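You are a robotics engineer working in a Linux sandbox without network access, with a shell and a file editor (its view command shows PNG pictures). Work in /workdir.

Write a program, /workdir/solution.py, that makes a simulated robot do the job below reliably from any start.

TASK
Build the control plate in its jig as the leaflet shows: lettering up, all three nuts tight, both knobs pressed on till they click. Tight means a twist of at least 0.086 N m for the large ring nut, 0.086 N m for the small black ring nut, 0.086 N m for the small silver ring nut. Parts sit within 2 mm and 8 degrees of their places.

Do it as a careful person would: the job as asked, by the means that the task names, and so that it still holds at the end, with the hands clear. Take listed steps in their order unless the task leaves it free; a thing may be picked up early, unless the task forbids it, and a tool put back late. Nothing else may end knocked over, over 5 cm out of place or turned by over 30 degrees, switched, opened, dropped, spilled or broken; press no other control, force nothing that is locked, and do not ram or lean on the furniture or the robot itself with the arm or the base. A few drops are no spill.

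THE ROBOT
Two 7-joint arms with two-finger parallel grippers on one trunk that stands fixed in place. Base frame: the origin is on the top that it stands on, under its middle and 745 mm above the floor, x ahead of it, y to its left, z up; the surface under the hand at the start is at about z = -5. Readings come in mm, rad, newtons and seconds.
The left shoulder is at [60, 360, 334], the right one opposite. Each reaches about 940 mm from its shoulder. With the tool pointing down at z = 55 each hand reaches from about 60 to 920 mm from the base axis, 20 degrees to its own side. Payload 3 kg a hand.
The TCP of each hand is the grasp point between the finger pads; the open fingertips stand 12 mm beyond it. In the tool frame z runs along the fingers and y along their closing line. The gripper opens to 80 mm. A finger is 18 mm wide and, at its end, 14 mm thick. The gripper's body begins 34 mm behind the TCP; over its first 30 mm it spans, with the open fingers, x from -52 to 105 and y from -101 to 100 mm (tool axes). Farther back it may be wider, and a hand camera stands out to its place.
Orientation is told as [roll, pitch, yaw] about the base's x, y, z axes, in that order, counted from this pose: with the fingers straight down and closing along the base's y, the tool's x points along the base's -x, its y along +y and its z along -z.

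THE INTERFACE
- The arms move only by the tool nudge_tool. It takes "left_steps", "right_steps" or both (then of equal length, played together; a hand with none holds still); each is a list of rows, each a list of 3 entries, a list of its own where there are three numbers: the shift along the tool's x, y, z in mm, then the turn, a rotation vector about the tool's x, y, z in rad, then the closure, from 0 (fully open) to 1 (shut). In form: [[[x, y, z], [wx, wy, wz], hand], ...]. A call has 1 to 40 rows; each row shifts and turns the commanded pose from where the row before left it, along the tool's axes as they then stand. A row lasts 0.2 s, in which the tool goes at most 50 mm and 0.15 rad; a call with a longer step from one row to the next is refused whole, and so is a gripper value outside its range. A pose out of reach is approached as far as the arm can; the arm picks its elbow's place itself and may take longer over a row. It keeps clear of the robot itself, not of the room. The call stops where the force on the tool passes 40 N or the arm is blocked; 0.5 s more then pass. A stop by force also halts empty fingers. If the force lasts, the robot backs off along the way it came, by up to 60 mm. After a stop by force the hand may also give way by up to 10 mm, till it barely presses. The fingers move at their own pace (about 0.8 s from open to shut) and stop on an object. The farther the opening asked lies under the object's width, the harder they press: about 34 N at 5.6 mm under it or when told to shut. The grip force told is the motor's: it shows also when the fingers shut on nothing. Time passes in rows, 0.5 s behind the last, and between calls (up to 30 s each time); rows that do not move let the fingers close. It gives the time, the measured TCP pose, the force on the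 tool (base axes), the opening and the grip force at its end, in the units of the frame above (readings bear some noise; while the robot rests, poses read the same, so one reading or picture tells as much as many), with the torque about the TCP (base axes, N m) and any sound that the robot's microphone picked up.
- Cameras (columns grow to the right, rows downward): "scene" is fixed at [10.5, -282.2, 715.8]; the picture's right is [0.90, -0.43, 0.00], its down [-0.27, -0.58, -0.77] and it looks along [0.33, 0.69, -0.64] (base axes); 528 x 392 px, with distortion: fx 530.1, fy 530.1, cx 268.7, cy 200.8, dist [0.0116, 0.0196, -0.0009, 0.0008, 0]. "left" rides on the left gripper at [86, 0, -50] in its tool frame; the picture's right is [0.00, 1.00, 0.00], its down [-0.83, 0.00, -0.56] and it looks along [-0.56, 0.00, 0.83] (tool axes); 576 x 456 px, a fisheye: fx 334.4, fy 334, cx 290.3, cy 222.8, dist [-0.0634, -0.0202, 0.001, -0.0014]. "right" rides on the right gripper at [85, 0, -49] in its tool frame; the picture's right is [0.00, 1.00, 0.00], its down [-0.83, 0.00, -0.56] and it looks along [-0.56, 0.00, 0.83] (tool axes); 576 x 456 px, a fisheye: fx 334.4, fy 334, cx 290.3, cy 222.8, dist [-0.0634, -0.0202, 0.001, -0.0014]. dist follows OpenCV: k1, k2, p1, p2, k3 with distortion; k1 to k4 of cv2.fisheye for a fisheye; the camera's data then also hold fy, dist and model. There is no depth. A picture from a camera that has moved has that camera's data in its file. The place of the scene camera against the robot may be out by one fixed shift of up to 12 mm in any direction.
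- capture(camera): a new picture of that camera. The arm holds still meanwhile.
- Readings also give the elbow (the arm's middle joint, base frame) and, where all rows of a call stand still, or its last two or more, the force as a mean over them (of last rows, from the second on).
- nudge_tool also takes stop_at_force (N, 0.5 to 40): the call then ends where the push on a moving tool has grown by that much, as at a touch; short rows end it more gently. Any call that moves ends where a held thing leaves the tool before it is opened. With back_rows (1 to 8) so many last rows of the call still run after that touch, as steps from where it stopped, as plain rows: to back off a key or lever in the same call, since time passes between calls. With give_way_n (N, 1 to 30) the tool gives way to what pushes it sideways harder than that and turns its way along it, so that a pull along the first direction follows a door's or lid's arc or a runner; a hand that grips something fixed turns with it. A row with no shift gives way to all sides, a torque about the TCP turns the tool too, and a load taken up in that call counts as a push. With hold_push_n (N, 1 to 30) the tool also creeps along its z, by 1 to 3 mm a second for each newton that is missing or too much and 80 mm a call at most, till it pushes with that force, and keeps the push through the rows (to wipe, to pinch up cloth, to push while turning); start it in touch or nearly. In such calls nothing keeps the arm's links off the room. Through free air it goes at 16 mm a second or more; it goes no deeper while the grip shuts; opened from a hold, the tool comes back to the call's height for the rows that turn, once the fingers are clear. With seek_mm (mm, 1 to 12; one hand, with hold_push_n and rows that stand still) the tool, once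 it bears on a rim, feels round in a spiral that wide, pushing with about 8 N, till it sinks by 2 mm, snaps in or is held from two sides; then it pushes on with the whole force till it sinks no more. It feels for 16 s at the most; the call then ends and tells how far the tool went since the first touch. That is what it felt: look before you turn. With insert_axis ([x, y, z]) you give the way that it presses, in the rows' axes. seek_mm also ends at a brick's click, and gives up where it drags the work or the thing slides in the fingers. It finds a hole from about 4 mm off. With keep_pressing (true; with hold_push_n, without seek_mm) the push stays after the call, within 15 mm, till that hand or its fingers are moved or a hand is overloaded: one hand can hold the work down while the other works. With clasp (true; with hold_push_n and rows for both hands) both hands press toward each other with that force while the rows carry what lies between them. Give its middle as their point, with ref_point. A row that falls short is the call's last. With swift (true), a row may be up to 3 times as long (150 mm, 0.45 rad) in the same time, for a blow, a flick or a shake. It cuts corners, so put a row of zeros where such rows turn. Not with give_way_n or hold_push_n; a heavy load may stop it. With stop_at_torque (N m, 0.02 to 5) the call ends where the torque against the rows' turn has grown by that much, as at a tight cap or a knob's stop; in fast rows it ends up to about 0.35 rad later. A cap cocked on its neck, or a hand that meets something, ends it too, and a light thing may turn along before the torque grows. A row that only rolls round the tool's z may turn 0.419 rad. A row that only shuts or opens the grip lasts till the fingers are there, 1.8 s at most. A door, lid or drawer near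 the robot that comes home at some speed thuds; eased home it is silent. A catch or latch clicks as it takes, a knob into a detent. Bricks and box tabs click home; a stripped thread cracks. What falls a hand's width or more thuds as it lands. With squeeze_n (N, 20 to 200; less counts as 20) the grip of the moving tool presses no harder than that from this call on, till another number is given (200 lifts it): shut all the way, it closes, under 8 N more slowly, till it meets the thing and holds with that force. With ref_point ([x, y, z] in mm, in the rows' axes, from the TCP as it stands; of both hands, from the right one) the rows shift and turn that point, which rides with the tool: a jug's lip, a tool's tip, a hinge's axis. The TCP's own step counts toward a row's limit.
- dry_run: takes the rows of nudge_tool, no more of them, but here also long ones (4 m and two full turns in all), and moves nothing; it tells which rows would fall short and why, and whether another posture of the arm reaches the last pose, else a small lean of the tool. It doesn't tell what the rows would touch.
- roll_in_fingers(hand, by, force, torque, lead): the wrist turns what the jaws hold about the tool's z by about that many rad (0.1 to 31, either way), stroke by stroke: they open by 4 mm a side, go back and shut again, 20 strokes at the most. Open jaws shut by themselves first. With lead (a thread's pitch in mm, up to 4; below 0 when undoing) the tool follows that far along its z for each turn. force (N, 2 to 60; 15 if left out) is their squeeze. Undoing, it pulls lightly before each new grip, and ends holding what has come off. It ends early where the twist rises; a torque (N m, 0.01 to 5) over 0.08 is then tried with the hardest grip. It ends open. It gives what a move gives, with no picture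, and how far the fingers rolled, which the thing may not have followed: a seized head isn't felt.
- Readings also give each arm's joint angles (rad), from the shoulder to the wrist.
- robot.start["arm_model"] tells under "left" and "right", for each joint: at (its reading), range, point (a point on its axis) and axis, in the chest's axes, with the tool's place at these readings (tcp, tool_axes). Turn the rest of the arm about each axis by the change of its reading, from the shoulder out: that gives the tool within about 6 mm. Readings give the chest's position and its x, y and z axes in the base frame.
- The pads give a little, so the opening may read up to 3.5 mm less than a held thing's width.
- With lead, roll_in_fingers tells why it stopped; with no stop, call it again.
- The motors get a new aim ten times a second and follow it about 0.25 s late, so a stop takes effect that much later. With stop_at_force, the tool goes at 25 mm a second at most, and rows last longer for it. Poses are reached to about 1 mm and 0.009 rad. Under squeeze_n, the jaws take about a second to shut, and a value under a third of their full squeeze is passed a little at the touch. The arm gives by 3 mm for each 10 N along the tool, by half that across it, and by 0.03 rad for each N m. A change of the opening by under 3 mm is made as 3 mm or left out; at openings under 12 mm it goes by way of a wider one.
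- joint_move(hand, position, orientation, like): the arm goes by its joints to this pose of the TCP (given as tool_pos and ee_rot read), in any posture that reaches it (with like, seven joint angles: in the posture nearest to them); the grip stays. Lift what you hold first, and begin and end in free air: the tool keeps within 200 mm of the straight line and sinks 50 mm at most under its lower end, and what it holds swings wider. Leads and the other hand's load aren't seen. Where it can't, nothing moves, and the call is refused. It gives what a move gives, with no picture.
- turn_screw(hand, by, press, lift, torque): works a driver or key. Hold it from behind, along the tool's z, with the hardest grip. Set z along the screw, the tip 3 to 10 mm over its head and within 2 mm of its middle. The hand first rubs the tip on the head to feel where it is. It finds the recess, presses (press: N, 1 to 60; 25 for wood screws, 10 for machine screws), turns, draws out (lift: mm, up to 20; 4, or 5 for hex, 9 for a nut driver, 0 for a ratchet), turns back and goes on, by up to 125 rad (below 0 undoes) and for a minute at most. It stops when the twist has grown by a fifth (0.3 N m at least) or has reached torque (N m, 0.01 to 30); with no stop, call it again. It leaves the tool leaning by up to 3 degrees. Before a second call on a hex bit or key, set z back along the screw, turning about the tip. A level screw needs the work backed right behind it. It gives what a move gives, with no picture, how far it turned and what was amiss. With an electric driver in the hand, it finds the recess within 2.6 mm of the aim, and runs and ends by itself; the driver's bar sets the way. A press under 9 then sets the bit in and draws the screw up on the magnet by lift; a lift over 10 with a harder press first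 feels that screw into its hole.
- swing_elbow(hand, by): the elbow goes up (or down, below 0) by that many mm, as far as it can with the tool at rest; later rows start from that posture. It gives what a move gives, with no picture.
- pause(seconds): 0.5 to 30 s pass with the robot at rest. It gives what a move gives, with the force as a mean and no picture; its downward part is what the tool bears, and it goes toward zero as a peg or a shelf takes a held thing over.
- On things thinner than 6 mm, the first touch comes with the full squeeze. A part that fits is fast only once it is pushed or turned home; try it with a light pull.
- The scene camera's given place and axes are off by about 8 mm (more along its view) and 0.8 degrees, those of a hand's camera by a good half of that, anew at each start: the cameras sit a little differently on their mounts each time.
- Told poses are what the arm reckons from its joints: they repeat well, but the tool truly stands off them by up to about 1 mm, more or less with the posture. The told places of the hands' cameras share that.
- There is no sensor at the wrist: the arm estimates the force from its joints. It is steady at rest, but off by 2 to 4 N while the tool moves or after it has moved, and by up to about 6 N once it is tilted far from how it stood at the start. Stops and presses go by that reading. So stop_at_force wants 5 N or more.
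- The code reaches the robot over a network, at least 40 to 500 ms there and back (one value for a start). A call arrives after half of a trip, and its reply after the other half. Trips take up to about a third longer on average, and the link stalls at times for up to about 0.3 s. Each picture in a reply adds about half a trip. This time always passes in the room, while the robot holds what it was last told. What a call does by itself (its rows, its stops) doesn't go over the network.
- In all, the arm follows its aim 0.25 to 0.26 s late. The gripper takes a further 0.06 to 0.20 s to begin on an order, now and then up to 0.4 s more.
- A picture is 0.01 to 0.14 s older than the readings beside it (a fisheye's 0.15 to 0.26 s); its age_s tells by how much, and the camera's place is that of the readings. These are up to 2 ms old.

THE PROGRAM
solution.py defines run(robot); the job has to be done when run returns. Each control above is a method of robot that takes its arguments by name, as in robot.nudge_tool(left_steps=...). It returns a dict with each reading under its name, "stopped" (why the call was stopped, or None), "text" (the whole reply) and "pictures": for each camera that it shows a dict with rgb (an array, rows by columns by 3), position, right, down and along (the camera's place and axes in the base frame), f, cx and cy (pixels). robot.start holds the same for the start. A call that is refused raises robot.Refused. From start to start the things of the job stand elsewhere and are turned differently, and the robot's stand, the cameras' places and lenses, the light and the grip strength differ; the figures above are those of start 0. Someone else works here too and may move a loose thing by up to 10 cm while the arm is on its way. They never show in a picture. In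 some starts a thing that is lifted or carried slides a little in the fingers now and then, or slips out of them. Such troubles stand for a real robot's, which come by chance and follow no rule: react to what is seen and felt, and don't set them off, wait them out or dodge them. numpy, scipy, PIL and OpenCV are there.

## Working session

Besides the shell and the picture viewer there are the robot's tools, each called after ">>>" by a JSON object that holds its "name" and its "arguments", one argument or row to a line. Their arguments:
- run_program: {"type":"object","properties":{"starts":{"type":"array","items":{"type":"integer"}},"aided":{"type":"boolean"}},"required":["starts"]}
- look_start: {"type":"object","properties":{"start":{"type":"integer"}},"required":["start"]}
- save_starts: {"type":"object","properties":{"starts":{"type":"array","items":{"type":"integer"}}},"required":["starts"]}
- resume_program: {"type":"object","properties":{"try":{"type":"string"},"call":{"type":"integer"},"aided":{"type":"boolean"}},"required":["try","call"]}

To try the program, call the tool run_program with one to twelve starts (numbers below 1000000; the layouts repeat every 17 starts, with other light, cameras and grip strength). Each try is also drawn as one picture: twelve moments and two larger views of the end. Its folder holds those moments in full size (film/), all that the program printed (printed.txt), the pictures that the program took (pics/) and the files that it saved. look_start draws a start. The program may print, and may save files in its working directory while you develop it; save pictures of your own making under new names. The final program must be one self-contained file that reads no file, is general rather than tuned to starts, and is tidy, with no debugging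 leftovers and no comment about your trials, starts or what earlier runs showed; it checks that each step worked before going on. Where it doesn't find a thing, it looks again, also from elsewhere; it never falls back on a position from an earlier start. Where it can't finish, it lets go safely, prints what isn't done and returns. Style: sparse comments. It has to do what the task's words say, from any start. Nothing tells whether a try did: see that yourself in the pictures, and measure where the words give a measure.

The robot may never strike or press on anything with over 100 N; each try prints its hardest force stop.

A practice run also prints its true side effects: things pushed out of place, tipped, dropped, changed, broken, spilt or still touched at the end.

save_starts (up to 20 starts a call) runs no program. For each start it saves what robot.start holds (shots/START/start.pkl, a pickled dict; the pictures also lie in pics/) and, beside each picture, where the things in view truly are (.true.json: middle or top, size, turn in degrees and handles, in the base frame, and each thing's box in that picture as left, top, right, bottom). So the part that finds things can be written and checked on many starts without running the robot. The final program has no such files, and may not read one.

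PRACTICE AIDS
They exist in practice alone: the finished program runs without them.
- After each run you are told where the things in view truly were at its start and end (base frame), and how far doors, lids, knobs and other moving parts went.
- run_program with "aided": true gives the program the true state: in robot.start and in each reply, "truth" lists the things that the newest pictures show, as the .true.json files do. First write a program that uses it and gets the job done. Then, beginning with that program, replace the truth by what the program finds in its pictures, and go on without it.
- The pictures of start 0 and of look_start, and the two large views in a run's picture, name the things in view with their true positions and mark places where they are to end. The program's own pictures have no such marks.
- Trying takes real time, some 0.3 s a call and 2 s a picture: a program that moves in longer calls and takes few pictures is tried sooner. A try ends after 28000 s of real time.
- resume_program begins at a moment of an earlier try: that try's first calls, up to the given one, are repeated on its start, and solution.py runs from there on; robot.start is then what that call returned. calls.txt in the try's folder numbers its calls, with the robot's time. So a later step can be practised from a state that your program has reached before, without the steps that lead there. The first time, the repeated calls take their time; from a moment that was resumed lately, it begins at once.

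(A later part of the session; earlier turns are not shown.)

```bash
cd /workdir && cat src/p5.py src/p6.py
```

```text
# ---------------------------------------------------------------- the kit

# A place to grip a part: its middle, the width there, the hand's yaws, how low the fingers may reach, and a cost.
Hold = namedtuple("Hold", "point width yaws floor cost")
ACROSS_X, ACROSS_Y, ANY_WAY = (PI / 2, -PI / 2), (0, PI), tuple(np.arange(24) * PI / 12)


class Part:
    """seat and home are in the jig's frame. From the height entry the part goes straight down to its seat, or to
    within slack of it where it is then screwed or pressed; proud is how far it still stands above the seat."""

    def __init__(self, name, colour, shape, seat, entry, holds, home=None):
        self.name, self.colour, self.shape, self.entry, self.holds = name, colour, shape, entry, holds
        self.seat, self.home = Pose(seat), home and Pose(home)
        self.kind = name.split()[-1]
        self.round = self.kind in ("nut", "knob")
        self.period = {"pot": 2 * PI, "plate": 2 * PI, "switch": PI}.get(self.kind, 0.1)
        self.slack = {"nut": 7.0, "knob": 4.0}.get(self.kind, 3.2)
        self.squeeze = 34 if self.kind == "plate" else 25
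        self.stature = np.minimum(shape.middle, 12)
        self.pose = self.last_seen = self.proud = None
        self.barred = []

    def freedom(self, spread):
        return np.multiply(spread, [1] * 5 + [not self.round])

    def rest(self, R):
        """The part turned so, centred on the origin and touching the plane there."""
        return Pose([*-(R @ self.shape.middle)[:2], -(self.shape.corners @ R[2]).min()], R)

    def rests(self):
        """The ways that the part can stand or lie."""
        standing = [rz(yaw) for yaw in np.arange(0, self.period, PI / (36 if self.kind == "plate" else 12))]
        lying = [rz(yaw) @ ry(PI / 2) @ rz(roll) for yaw in ANY_WAY for roll in np.arange(0, self.period, PI / 2)]
        return [self.rest(R) for R in standing + lying * (self.kind != "plate")]

    def attitudes(self):
        """All the ways that the part may lean."""
        if self.kind == "plate":
            return [rz(yaw) @ rot([a, b, 0]) for yaw, a, b in grid(np.r_[:2 * PI:0.14], [-.4, 0, .4], [-.3, 0, .3])]
        return [rz(yaw) @ ry(tilt) @ rz(roll) for tilt in np.r_[0.17:PI / (2 if self.kind == "nut" else 1):0.35]
                for yaw in np.r_[:2 * PI:0.35 / np.sin(tilt)] for roll in np.r_[:self.period:PI / 4]]

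    def turned(self, pose, yaw, roll):
        """A resting pose turned on the spot about the upright and about the part's own axis."""
        return self.rest(rz(yaw) @ pose.R @ rz(roll)).moved(pose.p - self.rest(pose.R).p)


def kit():
    """The parts in the leaflet's order."""
    def pot(colour, x):
        holds = [Hold((0, 0, 22), 17.6, ACROSS_X, 11, 0), Hold((0, 0, 31), 7.8, ANY_WAY, 25.4, 1.5),
                 Hold((0, -3, 21), 23.5, ACROSS_Y, 11, 3), Hold((0, 0, 40), 6, ANY_WAY, 33.4, 6)]
        return Part(colour + " pot", colour, pot_shape(colour), (x, 0, POCKET_FLOOR), JIG_TOP, holds)

    def nut(name, colour, radius, x, home):
        return Part(name, colour, nut_shape(radius, colour), (x, 0, 36.7), 63 if x < 0 else 55,
                    [Hold((0, 0, 5), 2 * radius, ANY_WAY, 1, 0), Hold((0, 0, 3), 2 * radius, ANY_WAY, -20, 3)], (home, -45, POST))

    def knob(colour, x, home):
        return Part(colour + " knob", colour, knob_shape(colour), (x, 0, 44.3), 55,
                    [Hold((0, 0, 9), 19.5, ANY_WAY, -3, 0)], (home, 40, POST))

    return [Part("toggle switch", "cream", switch_shape(), (-PITCH, 0, POCKET_FLOOR), JIG_TOP,
                 [Hold((0, 0, 22), 13, ACROSS_Y, 11, 0), Hold((0, 0, 22), 16.5, ACROSS_X, 11, 0.5),
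                  Hold((0, 0, 31), 11.3, ANY_WAY, 26.4, 1.5)], (-245, -50, 0)),
            pot("blue", 0), pot("green", PITCH),
            Part("plate", "brass", plate_shape(), (0, 0, 34.7), 63,
                 [Hold((x, 0, z), 35.8, ACROSS_Y, -6, abs(x) / 16 + 2 * (z - 1))
                  for x in (0, -10, 10, -44, 44, -54, 54, -63, 63) for z in (1, 3.6)], (-199, 50.5, POST)),
            nut("large nut", "silver", 9.17, -PITCH, 140), nut("black nut", "black", 7.17, 0, 192),
            nut("silver nut", "silver", 7.17, PITCH, 244), knob("black", 0, 170), knob("cream", PITCH, 226)]


# ---------------------------------------------------------------- planning

# tool is the hand's pose in the part's frame, and clear its pose when drawn back from the part.
Grip = namedtuple("Grip", "cost tool clear width")
Transfer = namedtuple("Transfer", "cost grip goal height final")
PAD_POINTS = np.array([(x, 0, z) for z in (6, 7, 8, 8.7) for x in (0, -2.5, 2.5, -5, 5)])
GAP, LIFT, STROKE_STEP, INVERTED = 13.0, 14.0, PI / 12, -0.4


class Planner:
    """Finds the next transfer of a part: to its seat, or to a place where it can be gripped anew."""

    def __init__(self, room, jig, part):
        self.room, self.jig, self.part, self.known = room, jig, part, {}

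    def effort(self, pose):
        key = tuple(np.r_[pose.p, 100 * pose.R.ravel()].round())
            barred = any(norm(pose.p - bad.p) < 12 and norm(pose.R - bad.R) < 0.2 for bad in self.part.barred)
            self.known[key] = np.inf if barred else self.room.effort(pose)

    def grips(self, pose):
        """The ways to grip the part as it rests, the best first."""
        up, shape, found = pose.R[2], self.part.shape, []
        leans = np.radians(np.r_[-50:51:10, 55:71:2.5] if up[2] > 0.97 else np.r_[-180:180:5])
        for hold in self.part.holds[:1 if up[2] < INVERTED else None]:
            tips = grid([-9, 9], np.outer([-0.5, 0.5], hold.width + np.array([0, GAP, GAP + 28])).ravel(), [12])
            body = hand_points(hold.width)[60:]
            rolled = abs(up[2]) < 0.8 and hold.yaws is ANY_WAY
            for yaw, lean in product(np.arctan2(up[1], up[0]) + np.array([0, PI]) if rolled else hold.yaws, leans):
                R = downward(yaw, lean)
                if abs(up @ R[:, 1]) > 0.6 or up @ R[:, 2] > -0.3:
                    continue
                at = hold.point + (tips - PAD_POINTS[:, None]) @ R.T
                fits = (at[..., 2].min(1) > hold.floor - 0.01) | (up[2] < INVERTED)
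                fits &= self.room.distance(pose(at), 1.0).min(1) > 0.2
                for pad in PAD_POINTS[fits][:5 if self.part.kind == "nut" and not lean else 1]:
                    tool = Pose(hold.point - R @ pad, R)
                    if not ((tool(body) > shape.low) & (tool(body) < shape.high)).all(1).any():
                        back = 20 - min(0, tool.inv(shape.corners)[:, 2].min())
                        cost = hold.cost + 6 * np.arccos(min(1, -up @ R[:, 2])) + 0.3 * (pad[2] - 6 + abs(pad[0]) * self.part.round)
                        found.append(Grip(cost, tool, tool @ Pose([0, 0, -back]), hold.width))
        return sorted(found, key=first)

    def has_room(self, pose, grip, height):
        at = pose @ grip.tool
        return (self.room.clear(hand_points(grip.width + GAP), [at, pose @ grip.clear], 0)
                and self.room.clear(hand_points(grip.width), [at, at.raised(height)], 0))

    def access(self, pose, grip, height):
        """The effort of taking or leaving the part at a pose; infinite where the hand has no room."""
        at = pose @ grip.tool
        if not self.has_room(pose, grip, height) or self.effort(at) == np.inf:
            return np.inf
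        return (self.effort(at) + self.effort(at.raised(height)) + self.effort(pose @ grip.clear)) / 3

    @lru_cache(50)
    def has_ways(self, pose, grip, height):
        at, loaded = pose @ grip.tool, np.vstack([hand_points(grip.width), grip.tool.inv(self.part.shape.hull)])
        return (any(self.room.ways_in(hand_points(grip.width + GAP), pose @ grip.clear, at))
                and any(self.room.ways_in(loaded, at.raised(height), at)))

    def stroke(self, tool):
        """How far the hand can turn clockwise from a pose, and the effort of it."""
        efforts = [self.effort(tool @ Pose(R=rz(k * STROKE_STEP))) for k in range(1, 6)]
        steps = next((k for k, effort in enumerate(efforts) if effort == np.inf), len(efforts))
        return steps * STROKE_STEP, (sum(efforts[:steps]) + 30 * (len(efforts) - steps)) / len(efforts)

    def turns(self, tool):
        """The hand's poses while it works on the seated part."""
        return [tool, tool @ Pose(R=rz(self.stroke(tool)[0]))] if self.part.kind == "nut" else [tool]

    def transfers(self, pose, goals, height, final):
        screwed, bound = final and self.part.kind == "nut", np.inf
        # Held at a steep lean, a part shows end-on and cannot be measured well enough for its seat.
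        lean = 0.05 if screwed else 0.55 if final and self.room.daring <= 0 else PI
        for grip in takewhile(lambda g: g.cost < bound, self.grips(pose)):
            taking = self.access(pose, grip, LIFT) if PI - grip.tool.tilt <= lean else np.inf
            for extra, goal in goals if taking < np.inf else []:
                cost = grip.cost + taking + self.access(self.jig @ goal, grip, height)
                if cost < np.inf and self.has_ways(pose, grip, LIFT):
                    cost += 0.4 * norm(rotvec(self.jig.R @ goal.R @ pose.R.T))
                    cost += 2 * self.stroke(self.jig @ goal @ grip.tool)[1] if screwed else 0
                    if final and cost < bound and self.has_ways(self.jig @ goal, grip, height):
                        bound = cost
                    yield Transfer(cost + extra, grip, goal, height, final)

    def best(self, pose, goals, height, final, count, stages=None):
        """The cheapest transfer; with stages, one after which a plan of that depth leads on."""
        options = sorted(islice(self.transfers(pose, goals, height, final), count), key=first)
        for t in options[:25]:
            goal = self.jig @ t.goal
            if self.has_ways(goal, t.grip, height) and (stages is None or self.plan(goal, stages, 6)):
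                return t
        return None

    def spots(self, start, rest, on_jig=False):
        """Free places on the board or the jig to set the part down, with their costs."""
        points = grid(np.r_[-240:241:10], np.r_[-70:71:10], [0])
        if on_jig:
            points = np.vstack([grid([-78, -26, 26, 78], [-23, 0, 23], [JIG_TOP]), grid([-PITCH, 0, PITCH], [23], [JIG_TOP])])
        around, oblong = rest(self.part.shape.hull)[:, :2], self.part.kind == "plate"
        extent = np.abs(around).max(0) if oblong else np.full(2, norm(around, axis=1).max())
        patch = grid(*(np.linspace(-e, e, int(e / 3)) for e in extent + 4), [2])
        under = self.jig(points[:, None] + patch)
        free = np.minimum(self.room.distance(under, 2.0), self.room.distance(under + [0, 0, 10], 2.0)).min(1) > 1
        points = points[free & (on_jig | (self.room.distance(under, 3.0).max(1) < 3))]
        if rest.R[2] @ start.R[2] > 0.99:
            points = points[norm(self.jig(points) - start(self.part.shape.middle), axis=1) > 40]
        rails = [(-12, self.part.home @ Pose(R=rz(yaw))) for yaw in ACROSS_Y if oblong and start.apart(self.jig @ self.part.home) > 5]
        if not len(points):
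            return rails
        cost = (np.abs(norm((self.jig(points) - SHOULDER)[:, :2], axis=1) - 340) / 100
                + norm(self.jig(points) - start.p, axis=1) / 300 - self.room.distance(self.jig(points + [0, 0, 30])) / 10)
        chosen = []
        for i in np.argsort(cost):
            if on_jig or (len(chosen) < 4 and all(norm(points[i] - points[k]) > 35 for k in chosen)):
                chosen.append(i)
        return rails + [(cost[i], Pose(points[i], rz(yaw)) @ rest) for i in chosen for yaw in (ACROSS_Y if oblong else ANY_WAY[::2])]

    def way_to_drag(self, pose):
        """Where the shut fingers can bear on the part, and where they then take it; empty if there is no such way."""
        hull, centre, fingers = pose(self.part.shape.hull), pose(self.part.stature), hand_points(0)
        top = np.r_[centre[:2], hull[norm((hull - centre)[:, :2], axis=1) < 15, 2].max() + 12]
        margin, around = min(0, self.room.distance(hull).min()) - 0.5, rz(np.array(ANY_WAY))[:, :, 0]
        shifts = [s for s in 32 * around if self.room.clear(hull, [Pose(), Pose(s)], margin)]
        shifts.sort(key=lambda s: -self.room.distance(centre + s + 24 * around, 25.0).sum())
        starts = [Pose(top + offset, downward(yaw)) for offset in sorted(grid([-8, 0, 8], [-8, 0, 8], [0]), key=norm)
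                  for yaw in ANY_WAY]
        ways = ((start, start.moved(shift)) for shift in shifts for start in starts)
        return next((way for way in ways if self.room.clear(fingers, [way[0].raised(12), *way], 1) and self.effort(way[1]) < 12
                     and any(self.room.ways_in(fingers, way[0].raised(12), *way))), ())

    def plan(self, pose, stages, count=400, to_seat=True):
        """To the seat, else as far down this list as stages allows: stand the part on the board, stand it on the
        jig, turn it so that it can be stood up, move it anywhere."""
        part = self.part
        if pose.R[2, 2] < INVERTED:
            sides = [ry(2.0)] if part.round else [ry(PI / 2) @ rz(roll) for roll in ANY_WAY[::6]]
            lying = [spot for side in sides for spot in self.spots(pose, part.rest(side))]
            return self.best(pose, lying, 10, False, 60) or self.best(pose, self.spots(pose, part.rest(pose.R)), 10, False, 60)
        seats = [(2 * (yaw > 0 and part.kind == "knob"), part.seat @ Pose(R=rz(yaw))) for yaw in (ANY_WAY if part.round else [0])]
        found = to_seat and self.best(pose, seats, part.entry + 7 - part.seat.p[2], True, count)
        same = Pose() if part.kind == "plate" else part.rest(pose.R)
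        # A nut or knob falls onto its base from a lean, so it need not be righted all the way.
        righting = unit(np.cross(pose.R[:, 2], [0, 0, 1])) * max(0, pose.tilt - 0.5)
        stood = part.rest(rot(righting) @ pose.R) if part.round else Pose()
        ways = [(stood, False, 0), (stood, True, 0), (same, False, 2), (same, False, None)]
        for rest, on_jig, later in ways[:stages]:
            found = found or self.best(pose, self.spots(pose, rest, on_jig), 10, False, count // 3, later)
        return found


# ---------------------------------------------------------------- the workplace

LEVEL, RESTING, FREE = [5, 5, 5, 0, 0, 0.1], [4, 4, 0.5, 0.002, 0.002, 0.15], [6, 6, 6, 0.3, 0.3, 0.3]
SURE, AHEAD = 0.72, [300, SHOULDER[1], BOARD_DROP - 5]
GROUNDS = ["table", "board", "jig", ("plate", "body")]


class Bench:
    """What is known of the workplace."""

    def __init__(self):
        self.room, self.parts, self.jig, self.foot = Room(), kit(), None, None
        self.plate = next(part for part in self.parts if part.kind == "plate")

    def set_jig(self, jig):
        self.jig, self.room.ceiling = jig, jig.p[2] + 56
        boxes = {"table": ([-900, -900, -100], [900, 900, -BOARD_DROP]), "board": ([-280, -100, -30], [280, 100, 0]),
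                 "jig": ([-90, -35, 0], [90, 35, JIG_TOP]), "end cleats": ([-99, -16, 0], [99, 16, 10]),
                 "left cleats": ([-86, -44, 0], [-58, 44, 10]), "right cleats": ([58, -44, 0], [86, 44, 10]),
                 "side wall": ([-600, -900, -100], [-320, 900, 1500]), "back wall": ([-900, 370, -100], [900, 900, 1500]),
                 "next board": ([305, -100, -30], [900, 100, 30])}
        for name, (low, high) in boxes.items():
            self.room.add(name, jig, low, high)
        self.room.add("next leaflet", jig @ Pose([370, 150, -BOARD_DROP], LEAFLET_LEAN), [0, 0, 0], [450, 100, 300])
        for part in self.parts:
            if part.kind == "plate":
                for x in (-27, 27):
                    self.room.add("rail %d" % x, jig @ part.home, [x - 4, -22, -POST], [x + 4, 22, 0])
            elif part.round:
                r = part.shape.high[0] - 1.5
                self.room.add(part.name + " post", jig @ part.home, [-r, -r, -POST], [r, r, part.shape.middle[2]])

    def set_leaflet(self, foot):
        self.foot = foot
        self.room.add("leaflet", foot @ Pose(R=LEAFLET_LEAN), [-216, -2, 0], [216, 100, 300])

    def set_part(self, part, pose):
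        """Notes where a part rests; None while it is held or lost."""
        if part.pose is not None:
            part.last_seen = part.pose(part.shape.middle)
        part.pose = pose
        self.room.place(part, pose)

    def planner(self, part, *seated):
        """A planner for a part in a room without it, and with some others taken as seated."""
        room = copy(self.room)
        room.boxes = dict(room.boxes)
        for other in (*seated, part):
            room.place(other, None if other is part else self.jig @ other.seat)
        return Planner(room, self.jig, part)

    def gets_barred(self, part):
        """Whether the parts that are fitted earlier would leave hardly a way to take this one."""
        def ways(planner):
            return len(list(islice((g for g in planner.grips(part.pose) if planner.access(part.pose, g, LIFT) < np.inf), 5)))
        return ways(self.planner(part, *self.parts[:self.parts.index(part)])) < ways(self.planner(part))

    def on_ground(self, points):
        """Points dropped onto whatever broad thing lies under them."""
        z = np.full(np.shape(points)[:-1], -np.inf)
        for name in set(GROUNDS) & set(self.room.boxes):
            centre, axes, half = self.room.boxes[name]
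            over = (np.abs((points - centre) @ axes) < half)[..., :2].all(-1)
            z = np.where(over, np.maximum(z, centre[2] + half[2]), z)
        return np.concatenate([points[..., :2], z[..., None]], -1)

    def others(self, *parts):
        return [(other.shape, other.pose) for other in self.parts if other not in parts and other.pose is not None]

    @staticmethod
    def spot_jig(view):
        poses = [Pose(AHEAD, rz(yaw - PI / 2)) for yaw in np.radians(np.r_[-24:25:3])]
        found = scan(view, JIG, poses, grid(np.r_[-140:161:4], np.r_[-260:281:4], [0]), 2.5)
        return max((fit(view, JIG, pose, [9, 9, 9, 0, 0, 0.1], (), (8, 5, 3, 2)) for _, pose in found[:3]),
                   key=second)

    def spot_leaflet(self, view):
        poses = [self.jig @ Pose([0, 170, -BOARD_DROP], rz(yaw) @ LEAFLET_LEAN) for yaw in np.radians(np.r_[-20:21])]
        shifts = grid(np.r_[-150:151:5], np.r_[-55:70:3], [0]) @ self.jig.R.T
        return scan(view, LEAFLET, poses, shifts, 2)[0][1] @ Pose(R=LEAFLET_LEAN.T)

    def leads(self, view, part, near, radius, count):
        """Places near a point where something like the part shows, as (strength, place) pairs."""
        xs, ys = np.r_[-310:370:2], np.r_[-260:240:2]
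        ground = self.on_ground(self.jig(grid(xs, ys, [0])))
        points = ground + part.stature
        scale, uv = view.focal[0] / norm(near - view.camera.p), view.project(points)
        blur = scale * (12 if part.kind == "plate" else part.shape.radius ** 0.5)
        heat = view.sample(uv.reshape(len(xs), -1, 2), cv2.GaussianBlur(view.salience(part.colour, scale * part.shape.high[0]), (0, 0), blur))
        free = view.inside(uv) & (self.room.distance(ground + [0, 0, 80], 3.0) > 2)
        free &= (self.foot.inv(points)[:, 1] < -3) | (abs(self.foot.inv(points)[:, 0]) > 215)
        for shape, pose in self.others(part, self.plate) + [(finger_shape(view.opening), view.tool)]:
            eye = pose.inv(view.camera.p)
            rays = unit(pose.inv(points) - eye)
            close = norm(np.cross(rays, shape.middle - eye), axis=1) < shape.radius
            free[close] &= np.isinf(shape.cast(eye, rays[close])[0])
        heat *= heat == ndimage.maximum_filter(heat, 7)
        heat = heat.ravel() * free / (1 + (norm((points - near)[:, :2], axis=1) / radius) ** 2)
        found = []
        for i in np.argsort(-heat)[:(heat > 0.25 * heat.max()).sum()]:
            if len(found) < count and all(norm((ground[i] - place)[:2]) > 0.6 * part.shape.radius for _, place in found):
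                found.append((heat[i] / heat.max(), ground[i]))
        return found

    def recognise(self, view, part, place):
        """The resting pose near a place that suits a picture best, and its score."""
        scale, reach = view.focal[0] / norm(place - view.camera.p), 6 + part.shape.radius / 3
        step = max(1.0, 1.3 / scale, part.shape.radius / 40)
        span = np.arange(-reach, reach, step)
        shifts = self.on_ground(place + grid(span, span, [0])) - place
        found = scan(view, part.shape, [rest.moved(place) for rest in part.rests()], shifts, 0.7 * step * scale)
        return max((fit(view, part.shape, pose, RESTING, (), (4, 2.5, 2)) for _, pose in found[:6]), key=second)

    def identify(self, view, part, near):
        """Like recognise, but from close by and more exactly."""
        places = [place for _, place in self.leads(view, part, near, 15, 1)] + [self.on_ground(near)]
        fits = [self.refine(view, part, max((self.recognise(view, part, place) for place in places), key=second)[0])]
        if part.home and norm((self.jig(part.home.p) - near)[:2]) < 20:
            fits.append(self.refine(view, part, self.jig @ part.home))
        return fits[-1] if fits[-1][1] > fits[0][1] - 0.05 else fits[0]

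    def is_post(self, part, pose):
        """Whether a fit has taken one of the round parts' posts for the part."""
        off = {other: self.jig.inv(pose(part.shape.middle)) - other.home(other.shape.middle) for other in self.parts if other.round}
        return any(norm(d[:2]) < 9 and (other is not part or abs(d[2]) > 3 or pose.tilt > 0.3) for other, d in off.items())

    def resolve(self, views, part, near):
        """The pose near a point that suits two pictures best, however the part leans, and its score."""
        (view, other), shape, step = views, part.shape, 0.4 * part.shape.radius ** 0.5
        a, b = (unit((self.leads(v, part, near, 15, 1) or [(0, near)])[0][1] + part.stature - v.camera.p) for v in views)
        depth = np.linalg.lstsq(np.c_[a, -b], other.camera.p - view.camera.p, rcond=None)[0][0]
        middle = view.camera.p + a * np.clip(depth, *(norm(near - view.camera.p) + np.array([-45, 20])))
        poses, span = [Pose(middle - R @ shape.middle, R) for R in part.attitudes()], np.r_[-6:7] * step
        found = scan(view, shape, poses, grid(span, span, [0]) @ view.camera.R.T, 1.4 * step)
        poses = [fit(view, shape, pose, FREE, (), (3 * step, 4, 2.5))[0] for _, pose in found[:40]]
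        poses = [pose for _, pose in scan(other, shape, poses, np.outer(np.r_[-25:26], a), 2.5)[:10]]
        for _ in range(3):
            pose, score = max((fit(view, shape, pose, FREE, self.others(part), (9, 6, 4, 2.5, 2), also=[other])
                               for pose in poses), key=second)
            poses = [pose @ Pose(R=rz(roll)) for roll in np.r_[:part.period:PI / 6]]
        return pose, score

    def refine(self, view, part, pose):
        """The best fit near a resting pose, whichever side of the part shows, and its score."""
        span, spread, others = np.r_[-6:6.1:0.5], part.freedom(RESTING), self.others(part)
        fits = [fit(view, part.shape, pose, spread, others)]
        step = PI if part.kind == "plate" else PI / 2 if pose.tilt > 0.3 else PI / 6
        for roll in wrap(np.arange(0, part.period, step), part.period):
            poses = [part.turned(pose, yaw, roll) for yaw in ([0] if part.round else np.r_[-6:7:2] / part.shape.radius)]
            start = scan(view, part.shape, poses, grid(span, span, [0]), 1.5)[0][1]
            found, score = fit(view, part.shape, start, spread, others, (4, 2.5, 2))
            fits.append((found, score - 0.02 * abs(roll) / PI))
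        return best_fit(view, part.shape, fits)

    def jig_score(self, view, jig, held):
        """How well the jig's edges show at a pose, the long and the short ones alike; 0 where too few are in sight."""
        edge = visible(JIG, self.others() + [held])(view, view.camera.inv @ jig)
        short = abs(edge[1][:, 1]) > 0.5
        if short.sum() < 6 or (~short).sum() < 24:
            return 0.0
        clarity, offset = view.match(view.camera.inv @ jig, edge, 2)[2:]
        return np.mean([np.mean(clarity * np.exp(-(offset / 1.2) ** 2), where=chosen) for chosen in (short, ~short)])

    def refit_jig(self, view, held):
        """The jig as it shows from here, which takes out the arm's error in this posture."""
        others, span = self.others() + [held], np.r_[-30:31:1.5]
        jig = fit(view, JIG, self.jig, LEVEL, others, (8, 5, 3, 2))[0]
        score = self.jig_score(view, self.jig, held) and self.jig_score(view, jig, held)
        if 0 < score < SURE:
            found = scan(view, JIG, [self.jig @ Pose(R=rz(yaw)) for yaw in np.r_[-6:7] / 50], grid(span, span, [0]), 3)
            rivals = [fit(view, JIG, pose, RESTING, others)[0] for _, pose in found[:3]]
            best = max(((self.jig_score(view, rival, held), rival) for rival in rivals), key=first)
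            score, jig = best if best[0] > SURE else (score, jig)
        if 0 < score < 0.4:
            raise Trouble("the jig is not where it was")
        moved = norm((jig.p - self.jig.p)[:2]) > 3.5
        if not score or (moved and score < SURE):
            # Long edges alone do not tell where the jig is along its length.
            return fit(view, JIG, self.jig, [0, 1, 0.5, 0, 0, 0.01], others, axes=self.jig.R)[0]
        if moved:
            self.shift_board(Pose([*jig.p[:2], self.jig.p[2]], rz(jig.yaw)) @ self.jig.inv)
        return jig

    def shift_board(self, shift):
        """Notes that the board has slid, with all that is on it."""
        for part in self.parts:
            if part.pose is not None and self.on_ground(part.pose.p)[2] > self.jig.p[2] - 1:
                self.set_part(part, shift @ part.pose)
        self.set_jig(shift @ self.jig)

    def over_seat(self, view, part):
        """The best fit on the part's way down to its seat, its score, and how far it has yet to go."""
        seat = self.refit_jig(view, (part.shape, self.jig @ part.seat)) @ part.seat
        others, spread = self.others(part) + [(JIG_BLOCK, self.jig)], part.freedom([.1, .1, 3, .01, .01, .02])
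        pose, score = max((fit(view, part.shape, seat.raised(rise), spread, others, (5, 3, 2))
                           for rise in np.arange(0, part.slack + 1, 1.3)), key=second)
        return pose, score, pose.p[2] - seat.p[2]
```

```bash
cd /workdir && cat src/p7.py
```

```text
# ---------------------------------------------------------------- the job

OVERVIEWS = [Pose([400, 330, 340], downward(0, 0.6)), Pose([330, 170, 340], downward(0, 0.4)),
             Pose([330, 380, 340], downward(-0.8, 0.2))]
TWISTS, STROKES, THREAD, LEANS = (0.12, 0.105, 0.095), (1.3, 1.0, 0.7, 0.4), 0.75, (0, -0.1, 0.1)


def aimed(target, yaw, lean, distance):
    """The tool pose at which the camera sees a point from that far, clear of the fingers."""
    R = downward(yaw, lean)
    return Pose(target - R @ (distance * np.array([-0.43, 0, 0.903]) + [86, 0, -50]), R)


class Job(Bench):
    def __init__(self, robot):
        super().__init__()
        self.robot, self.arm = robot, Arm(robot, self.room)
        self.eye = Eye(robot, self.arm)
        self.doubtful = self.arm.pose
        # A picture with nothing in it to fit ends in one of the last two.
        self.mishaps = (Trouble, robot.Refused, ValueError, cv2.error)

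    def look_at(self, target, distance, lean, opening=60, unlike=None):
        """A picture of a point from a handy side; with unlike, from another side than that view."""
        options = []
        for yaw, other, extra in product(ANY_WAY[::2], (-0.15, 0.1, 0.35, 0.6, 0.85), (0, 35, 90)):
            pose = aimed(target, yaw, other, distance + extra)
            roomy = pose.p[2] > self.jig.p[2] + 62 and norm((pose.p - SHOULDER)[:2]) > 125 + opening / 2
            if roomy and self.room.clear(hand_points(opening), [pose], 13):
                alike = 0 if unlike is None else 8 * max(0, pose.R[:, 1] @ unlike.tool.R[:, 1])
                options.append((self.room.effort(pose) + 6 * abs(other - lean) + extra / 10 + alike, pose))
        for cost, pose in sorted(options, key=first)[:6]:
            with suppress(OutOfReach):
                self.arm.visit(pose, opening=opening)
                return self.eye.look()
        raise OutOfReach("there is no view of %s" % target.round())

    def park_right_arm(self):
        start = told_pose(self.robot.start, "right")
        high, aside = Pose([*start.p[:2], 420], start.R), Pose([480, -380, 420], start.R)
        self.robot.nudge_tool(right_steps=rows_between(start, high, 0, 40) + rows_between(high, aside, 0, 40))

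    def survey(self):
        """Finds the jig, the leaflet and the parts that have no place of their own."""
        self.park_right_arm()
        leftmost = (ball_centres(self.arm.q[None])[0, :, 1] + RADII).max()
        self.room.add("side wall", Pose(), [-900, max(525, leftmost + 18), -100], [900, 2000, 1500])
        self.room.add("back wall", Pose(), [580, -900, -100], [2000, 900, 1500])
        wide = next((view for view in self.wide_views(None) if self.find_jig(view)), None)
        if wide is None:
            raise Lost("the jig is not in sight")
        self.eye.balance(wide, self.jig)
        self.set_leaflet(self.spot_leaflet(wide))
        for part in self.parts:
            self.set_part(part, part.home and self.jig @ part.home)
        for part in self.parts:
            if part.pose is None:
                self.search(part, wide)

    def find_jig(self, wide):
        """Measures the jig from close by, and with it how the camera sits on the hand."""
        jig, score = self.spot_jig(wide)
        if score < 0.6:
            return False
        self.set_jig(jig.raised(10))
        self.set_leaflet(jig @ Pose([0, 110, -BOARD_DROP]))
        views = [self.look_at(jig([0, 0, JIG_TOP]), 175, 0.6, 40)]
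        views.append(self.look_at(jig([0, 0, JIG_TOP]), 160, 0.35, 14, views[0]))
        self.eye.find_pads(views + [wide])
        jig = self.spot_jig(wide)[0]
        jigs = [fit(view, JIG, jig, LEVEL, (), (12, 8, 5, 3))[0] for view in views]
        scores = self.eye.calibrate(views + [wide], jigs)
        self.set_jig(fit(views[1], JIG, jigs[1], LEVEL)[0])
        return min(scores) > 0.5

    def wide_views(self, near):
        if near is not None:
            with suppress(OutOfReach):
                view = self.look_at(near, 230, 0.35, 80)
                yield view
                yield self.look_at(near, 230, 0.1, 80, view)
        for pose in OVERVIEWS:
            with suppress(OutOfReach):
                self.arm.visit(pose, opening=80)
                yield self.eye.look()

    def search(self, part, *views):
        """Looks for a part from afar, then from close by wherever it may be."""
        near, radius = (self.jig.p, 600) if part.last_seen is None else (part.last_seen, 120)
        tried = []
        for view in chain(views, self.wide_views(part.last_seen)):
            guesses = []
            for strength, place in self.leads(view, part, near, radius, 3 if part.kind in ("pot", "plate") else 12):
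                pose, score = self.recognise(view, part, place)
                if not self.is_post(part, pose):
                    guesses.append((score + 0.4 * strength, pose(part.shape.middle)))
            if part.home:
                guesses.append((self.refine(view, part, self.jig @ part.home)[1] + 0.2, self.jig(part.home(part.shape.middle))))
            fresh = (middle for _, middle in sorted(guesses, key=first, reverse=True)
                     if all(norm(middle - point) > 10 for point in tried))
            for middle in islice(fresh, 2):
                tried.append(middle)
                with suppress(OutOfReach):
                    if self.inspect(part, middle):
                        return
            radius *= 1.5
        raise Lost("the %s is nowhere to be seen" % part.name)

    def inspect(self, part, near):
        """Looks closely for a part near a point, from a second side too unless the first look settles it."""
        view = self.look_at(near, 120 + part.shape.radius, -0.15)
        pose, score = self.identify(view, part, near)
        if norm((self.jig(part.seat.p) - near)[:2]) < 35 and self.seated(view, part, score - 0.1):
            return True
        if part.kind == "pot" and self.accept(view, part, pose, score, 0.64):
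            return True
        other = self.look_at(near, 120 + part.shape.radius, -0.15, unlike=view)
        fits = [fit(view, part.shape, start, part.freedom(RESTING), self.others(part), also=[other])
                for start in (pose, self.identify(other, part, near)[0])]
        pose, score = self.resolve([view, other], part, near)
        pose, score = max(fits + [(pose, score - 0.05)], key=second)
        if part.period == PI and pose.R[:, 0] @ self.jig.R[:, 0] < 0:
            pose = pose @ Pose(R=rz(PI))
        return self.accept(view, part, pose, score, 0.5)

    def accept(self, view, part, pose, score, enough=None):
        """Notes a fit as the part's pose if the picture bears it out, else notes the part as lost."""
        good = (score > (enough or (0.47 if part.kind == "nut" else 0.4)) and not self.is_post(part, pose)
                and shows_colour(view, part.shape, pose, part.colour))
        self.set_part(part, pose if good else None)
        return good

    def seated(self, view, part, rival=0.0):
        pose, score, proud = self.over_seat(view, part)
        good = self.accept(view, part, pose, score * (score > rival and proud < part.slack))
        part.proud = proud if good else None
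        if good:
            self.room.place(part, self.jig @ part.seat)
        return good

    def arrival(self, part, transfer, tool):
        """The hand's poses at the end of a transfer."""
        last = self.jig @ transfer.goal @ tool
        return [last.raised(transfer.height)] + (Planner(self.room, self.jig, part).turns(last) if transfer.final else [last])

    def pick(self, part, transfer):
        """Takes a part; returns the hand's pose in its frame."""
        arm, planned, grip = self.arm, part.pose, transfer.grip
        self.set_part(part, None)
        arrival = self.arrival(part, transfer, grip.tool)
        loaded = np.vstack([hand_points(grip.width), grip.tool.inv(part.shape.hull)])
        way = arm.low_way(planned.raised(LIFT) @ grip.tool, arrival, loaded)
        self.set_part(part, planned)
        poses = [planned @ grip.clear, planned @ grip.tool]
        try:
            arm.visit(*poses, *(way and way + arrival), opening=grip.width + GAP)
        except OutOfReach:
            arm.visit(*poses, opening=grip.width + GAP)
        view = self.eye.look()
        pose, score = self.refine(view, part, planned)
        if (not self.accept(view, part, pose, score) or norm(pose.R - planned.R) > 0.4 or norm(pose.p - planned.p) > 7
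                or (pose.apart(planned) > 3 and not self.planner(part).has_room(pose, grip, LIFT))):
            raise Trouble("the %s is not where it was" % part.name)
        arm.line(pose @ grip.clear)
        grasp = pose @ grip.tool
        self.set_part(part, None)
        tips = grasp(grid([-9, 9], [-10, 10], [12]))
        if (tips - self.on_ground(tips))[:, 2].min() < 1.6:
            touched = arm.feel(grasp @ Pose([0, 0, 3.5]))
            if touched and arm.pose.p[2] < grasp.p[2] + 2:
                arm.nudge(rows_between(arm.aim, arm.aim.raised(0.3), arm.closure, 1))
        else:
            arm.feel(grasp)
        if grasp.inv(arm.pose.p)[2] < -3.5:
            arm.line(pose @ grip.clear)
            raise OutOfReach("the fingers met something beside the %s" % part.name)
        arm.jaws(0, part.squeeze)
        arm.load, arm.taken_at = grip.tool.inv(part.shape.hull), arm.pose
        if abs(arm.opening - grip.width + 0.5) > 3:
            self.let_go(grip.width + GAP, norm(grip.tool.p - grip.clear.p))
            raise Trouble("the grip on the %s is not as planned" % part.name)
        tool = pose.inv @ arm.pose
        tool = tool @ Pose([0, tool.inv(grip.tool.p)[1], 0])
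        arm.line(arm.aim.raised(LIFT))
        return tool

    def let_go(self, opening, back):
        """Opens the fingers and draws them back, as far as the arm can."""
        self.arm.load = NOTHING
        self.arm.jaws(min(opening, 80))
        with suppress(OutOfReach):
            self.arm.line(self.arm.aim @ Pose([0, 0, -back]))

    def in_hand(self, view, part, tool):
        """Measures the hand's pose in the frame of the part that it holds."""
        held, pad = view.tool @ tool.inv, view.tool @ Pose([0, 0, 6])
        twirls = np.r_[-0.4:0.41:0.2] if part.kind in ("pot", "switch") else [0]
        fits = [fit(view, part.shape, held, part.freedom([.5, .5, .3, .002, .002, .01]))]
        starts = [pad @ Pose(R=ry(swing)) @ pad.inv @ held @ Pose(R=rz(twirl))
                  for swing in np.r_[-0.6:0.61:0.1] for twirl in twirls]
        shifts = grid(np.r_[-7:7.1:0.7], [0], np.r_[-4:8.1:0.7]) @ view.tool.R.T
        for _, start in scan(view, part.shape, starts, shifts, 2)[:4]:
            axes = np.c_[np.cross(view.tool.R[:, 1], start.R[:, 2]), view.tool.R[:, 1], start.R[:, 2]]
            pose, score = fit(view, part.shape, start, [2, .5, 2, .003, .1, .003 + max(twirls) / 8], axes=axes)
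            fits.append((pose, score - 0.06 - 0.01 * norm(pose.p - held.p)))
        pose, score = max(fits, key=second)
        if score < 0.4:
            raise Trouble("the %s does not sit in the fingers as it should" % part.name)
        return pose.inv @ view.tool

    def sight_jig(self, view, part, tool):
        """Measures the jig past the held part, from a little aside where that hides it."""
        arm, above = self.arm, self.arm.aim.raised(8)
        for aside in (above.moved(shift * self.jig.R[:, 1]) for shift in (40, -40)):
            hidden = not self.jig_score(view, self.jig, (part.shape, view.tool @ tool.inv))
            if hidden and self.room.clear(arm.points, [above, aside], 5):
                arm.line(above)
                with suppress(OutOfReach):
                    arm.line(aside)
                    view = self.eye.look()
                arm.line(above)
        return self.refit_jig(view, (part.shape, view.tool @ tool.inv))

    def put(self, part, transfer, tool):
        """Sets the held part down, looking anew before each try."""
        arm, goal, height = self.arm, transfer.goal, transfer.height
        arm.bring(*self.arrival(part, transfer, tool))
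        slack = part.slack if transfer.final else 4.0
        for attempt in range(4):
            view = self.eye.look()
            if abs(arm.opening - transfer.grip.width + 0.5) > 3:
                raise Trouble("the %s has slipped" % part.name)
            tool = self.in_hand(view, part, tool)
            target = (self.sight_jig(view, part, tool) if transfer.final else self.jig) @ goal @ tool
            arm.line(target.raised(height - 2), 0.3)
            # Each short leg takes out some of the arm's sideways error.
            any(arm.feel(target.raised(rise), 6) for rise in (19, 15.5, 13, 11, -8) if rise < height - 2.5)
            if attempt and arm.pose.p[2] - target.p[2] > slack:
                arm.nudge(arm.still(3), hold_push_n=8, seek_mm=2, insert_axis=(-arm.pose.R[2]).tolist())
            if arm.pose.p[2] - target.p[2] < slack:
                return tool
            arm.line(target.raised(height))
        raise Trouble("the %s does not go into its place" % part.name)

    def next_transfer(self, part, to_seat):
        """Plans with wide margins first."""
        for self.room.daring, stages in ((-5, 2), (0, 3), (7, 4))[part.kind != "pot":]:
            transfer = self.planner(part).plan(part.pose, stages, to_seat=to_seat)
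            if transfer:
                self.room.daring = max(self.room.daring, 0)
                return transfer
        barred, part.barred = part.barred, []
        raise (Trouble if barred or self.drag(part) else Lost)("the hand cannot get at the %s" % part.name)

    def drag(self, part):
        """Draws a part toward open ground under the shut fingertips; tells whether there was a way to."""
        arm, way = self.arm, self.planner(part).way_to_drag(part.pose)
        if way:
            arm.visit(way[0].raised(12), *way, opening=0)
            self.set_part(part, None)
            part.last_seen += way[1].p - way[0].p
            arm.feel(way[0].raised(-8))
            arm.nudge(rows_between(arm.aim, arm.aim.raised(-1.3), arm.closure, 1))
            arm.nudge(rows_between(*way, arm.closure, 2), stop_at_force=12)
            arm.nudge(rows_between(arm.aim, arm.aim.raised(12), arm.closure, 4))
        return bool(way)

    def carry(self, part, to_seat=True):
        """One transfer of a part."""
        arm, transfer = self.arm, self.next_transfer(part, to_seat)
        arm.leave()
        self.doubtful = part.pose @ transfer.grip.tool
        tool = self.pick(part, transfer)
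        self.doubtful, arm.sounds = self.jig @ transfer.goal @ transfer.grip.tool, ""
        tool = self.put(part, transfer, tool)
        pose, arm.load = arm.pose @ tool.inv, NOTHING
        part.last_seen = pose(part.shape.middle)
        if transfer.final and part.kind == "nut":
            self.catch_thread(self.stroke(), tool.inv.p)
        self.let_go(transfer.grip.width + GAP, norm(transfer.grip.tool.p - transfer.grip.clear.p))
        if transfer.final:
            stays = self.seated(self.eye.look(), part) or (part is self.plate and any(self.rub_down(part) for _ in range(3)))
        elif part.round:
            stays = self.inspect(part, part.last_seen)
        else:
            view = self.eye.look()
            stays = self.accept(view, part, *self.refine(view, part, pose))
        if not stays:
            raise Trouble("the %s did not stay where it was put" % part.name)

    def stroke(self):
        """How far the hand can turn clockwise from here."""
        return next((angle for angle in STROKES if self.arm.suits(self.arm.aim @ Pose(R=rz(angle)))), 0.0)

    def catch_thread(self, angle, centre=(0, 0)):
        """Turns the held nut under a light push."""
        self.arm.nudge([[[0, 0, 0], [0, 0, angle / 7], 1.0]] * 7, hold_push_n=4, ref_point=[*centre[:2], 0])

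    def stand_over(self, part, place, stances, opening):
        """Takes the handiest stance over a place. A stance is a pose over the part and one to work on it."""
        arm, planner = self.arm, Planner(self.room, self.jig, part)

        def cost(stance):
            above, at = stance
            turning = 2 * planner.stroke(at)[1] if part.kind == "nut" else 0
            return planner.effort(above) + planner.effort(at) + turning + 0.3 * norm(at.R - arm.aim.R) + 25 * (PI - above.tilt)

        above, self.doubtful = min(([pose.moved(place) for pose in stance] for stance in stances), key=cost)
        arm.jaws(opening)
        arm.bring(above, *planner.turns(self.doubtful))
        return above, self.doubtful

    def hover(self, part, stances, opening):
        """Takes a stance over a seated part, measures the part, and returns the stance as it should then be."""
        place = part.pose.p
        stance = self.stand_over(part, place, stances, opening)
        if not self.seated(self.eye.look(), part):
            raise Trouble("the %s is not on its place" % part.name)
        return [pose.moved(part.pose.p - place) for pose in stance]

    def rub_down(self, plate):
        """Rubs the plate to and fro with the fingertips either side of its middle; tells whether it is then seated."""
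        arm, seat = self.arm, self.jig @ plate.seat
        self.room.place(plate, seat.raised(14))
        arm.leave()
        stances = [(Pose([0, 0, 42], downward(yaw, lean)), Pose([0, 0, 11], downward(yaw))) for yaw in ANY_WAY for lean in LEANS]
        above, pose = self.stand_over(plate, seat.p, stances, 17)
        arm.line(pose.raised(18))
        arm.feel(pose, 6)
        phase = np.arange(41) * PI / 4
        rosette = 1.8 * np.sin(phase)[:, None] * rz(phase / 6)[:, :, 0]
        sway = np.outer(np.sin(0.6 * phase), [0, 0, 0.025])
        arm.nudge([[shift, turn, arm.closure] for shift, turn in zip(*np.diff([rosette, sway], axis=1).tolist())], hold_push_n=6)
        arm.nudge(rows_between(arm.aim, pose.raised(18), arm.closure, 4))
        arm.line(above)
        return self.seated(self.eye.look(), plate)

    def roll(self, nut, pose, twist):
        """One stroke on a nut from a pose, with no twist under a push. Returns the angle and whether the nut withstood it."""
        arm = self.arm
        arm.line(pose, 0.4)
        if self.stroke() < STROKES[0]:
            arm.swivel(Planner(self.room, self.jig, nut).turns(pose)[1:])
            arm.line(pose, 0.4)
        angle = self.stroke()
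        if not angle:
            raise OutOfReach("the hand cannot turn the %s" % nut.name)
        if twist is None:
            arm.jaws(0, nut.squeeze)
            self.catch_thread(angle)
            arm.jaws(nut.holds[0].width + GAP)
            return angle, False
        reply = self.robot.roll_in_fingers(hand="left", by=angle, force=15, torque=twist, lead=THREAD)
        arm.closure = float(1 - reply["left_opening"] / 80)
        stopped = arm.note(reply)
        if "blocked" in stopped or norm(arm.pose.p - pose.p) > 4:
            raise OutOfReach("the hand strayed while it turned the %s" % nut.name)
        return angle, "twist" in stopped

    def tighten(self, nut):
        """Rolls a nut down its thread, centring the hand anew now and then, till it withstands the twist twice."""
        arm, idle = self.arm, 0.0
        stances = [(Pose([0, 0, 35], downward(yaw, lean)), Pose([0, 0, 13], downward(yaw))) for yaw in ANY_WAY for lean in LEANS]
        for _ in range(12):
            above, pose = self.hover(nut, stances, nut.holds[0].width + GAP)
            arm.line(above, 0.5)
            if arm.feel(pose) and arm.pose.p[2] > pose.p[2] + 2:
                raise Trouble("the fingers met something beside the %s" % nut.name)
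            rolled = stops = 0
            while stops < 2 and (rolled < 14 or stops):
                sunk = rolled / (2 * PI) * THREAD
                # Once the nut is down and no stop comes, the fingers slip: less twist is asked.
                twist = None if nut.proud > 4 and rolled < 3 else TWISTS[min(int(idle / 14), len(TWISTS) - 1)]
                angle, tight = self.roll(nut, pose.raised(-min(sunk, nut.proud)), twist)
                rolled, stops, idle = rolled + angle, (stops + 1) * tight, idle + angle * (nut.proud - sunk < 0.5)
            arm.line(pose)
            arm.line(above)
            if stops and self.seated(self.eye.look(), nut) and nut.proud < 2:
                return
        raise Lost("the %s does not get tight" % nut.name)

    def press(self, knob):
        """Presses a knob with the shut fingertips, harder and harder, till it clicks."""
        arm = self.arm
        if "snap" not in arm.sounds:
            tips = [Pose([0, 0, knob.shape.high[2]], downward(yaw, lean)) @ Pose([7 * np.sign(lean), 0, -12])
                    for yaw in ANY_WAY for lean in LEANS]
            above, pose = self.hover(knob, [(pose.raised(22), pose) for pose in tips], 0)
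            arm.line(pose.raised(10), 0.5)
            arm.feel(pose.raised(-4))
            for push in (20, 30):
                if "snap" not in arm.sounds:
                    arm.nudge(arm.still(8), hold_push_n=push)
            if "snap" not in arm.sounds:
                arm.nudge([[[0, 0, 0.3], [0, 0, 0], 1.0]] * 40, stop_at_force=33)
            arm.nudge(rows_between(arm.aim, arm.aim.raised(12), arm.closure, 4))
            arm.line(above)
        if "snap" not in arm.sounds:
            raise Trouble("the %s did not click" % knob.name)

    def secure(self, part):
        return not self.gets_barred(part) or self.carry(part, to_seat=False)

    def check_pockets(self):
        """Sees to it that all that goes under the plate is still in place."""
        view = self.look_at(self.jig([0, 0, 30]), 160, 0.35)
        for part in self.parts[:self.parts.index(self.plate)]:
            if not self.seated(view, part):
                self.persist(self.build, part)

    def check_lettering(self, plate):
        views = chain([self.eye.look()], islice(self.wide_views(plate.pose.p), 2))
        if not any(shows_lettering(view, self.over_seat(view, plate)[0]) for view in views):
            raise Lost("the plate's lettering is not on top")

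    def build(self, part):
        if part.proud is None:
            if part is self.plate and norm((part.pose.p - self.jig.p)[:2]) > 40:
                self.check_pockets()
            self.carry(part)
        finish = {"plate": self.check_lettering, "nut": self.tighten, "knob": self.press}.get(part.kind)
        if part.proud is not None and finish:
            finish(part)
        return part.proud is not None

    def persist(self, step, part):
        """Repeats a step till it tells that it is done, finding the part anew where a mishap has moved it."""
        for _ in range(14):
            try:
                if part.pose is None:
                    self.search(part)
                if step(part):
                    return
            except self.mishaps as why:
                if len(self.arm.load):
                    with suppress(*self.mishaps):
                        self.set_aside(part)
                if isinstance(why, Lost):
                    raise
                if isinstance(why, OutOfReach):
                    part.barred.append(self.doubtful)
                print("Trying again: %s." % why)
        raise Lost("the %s could not be fitted" % part.name)

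    def havens(self, part):
        """Poses from which the load may be lowered: where it was taken, and over open places."""
        arm, poses = self.arm, []
        places = self.jig(grid(np.r_[-200:261:20], np.r_[-60:61:15], [0]))
        costs = norm(places - arm.aim.p, axis=1) / 60 - self.room.distance(places + [0, 0, 70], 70.0)
        for place, R in product(places[np.argsort(costs)[:8]], (arm.aim.R, arm.taken_at.R)):
            held = arm.load @ R.T
            poses.append(Pose(place - np.r_[(held.min(0) + held.max(0))[:2] / 2, (arm.points @ R[2]).min() - 10], R))
        poses, back = sorted(poses, key=lambda p: self.room.effort(p) + norm(p.R - arm.aim.R))[:6:2], [arm.taken_at.raised(44)]
        return back + poses if part.kind == "plate" or norm((arm.aim.p - back[0].p)[:2]) < 5 else poses + back

    def set_aside(self, part):
        """Frees the hand after a mishap; what it still holds, perhaps lower than before, is set down by touch."""
        arm, load = self.arm, self.arm.load
        arm.load = NOTHING
        arm.jaws(0, part.squeeze)
        arm.load = np.vstack([load, load - 25 * arm.pose.R[2]])
        for pose in self.havens(part):
            with suppress(Trouble):
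                if arm.opening > 2:
                    arm.bring(pose)
                    arm.feel(pose.raised(-46))
                break
        part.last_seen = self.on_ground(arm.pose.p)
        self.let_go(arm.opening + GAP, 30)


def run(robot):
    job = Job(robot)
    left = list(job.parts)
    try:
        job.survey()
        for part in job.parts:
            if part.kind == "pot":
                job.persist(job.secure, part)
        while left:
            job.persist(job.build, left[0])
            left.pop(0)
    except job.mishaps as why:
        print("Stopped: %s. Not fitted: %s." % (why, ", ".join(part.name for part in left)))
    with suppress(*job.mishaps):
        job.arm.visit(OVERVIEWS[0])
```

```bash
cd /workdir && rm -rf tmp/src_049 && cp -r src tmp/src_049 && cat src/p?.py > solution.py && python3 -m py_compile solution.py && wc solution.py && (python3 -m pyflakes solution.py 2>&1 | head); grep -n "open(\|pickle\|truth\|imwrite\|spy" solution.py; grep -n "print(" solution.py; for s in 7004 7005 7006 7007 7008 7009 7010 7011 7012 7013 7014 7015; do echo -n "$((s%17)) "; done; md5sum solution.py
```

```text
 1861 12009 98019 solution.py
python3.13: No module named pyflakes
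1817:                print("Trying again: %s." % why)
1859:        print("Stopped: %s. Not fitted: %s." % (why, ", ".join(part.name for part in left)))
0 1 2 3 4 5 6 7 8 9 10 11 a0764edd455fc939728caaa139fec300  solution.py
```

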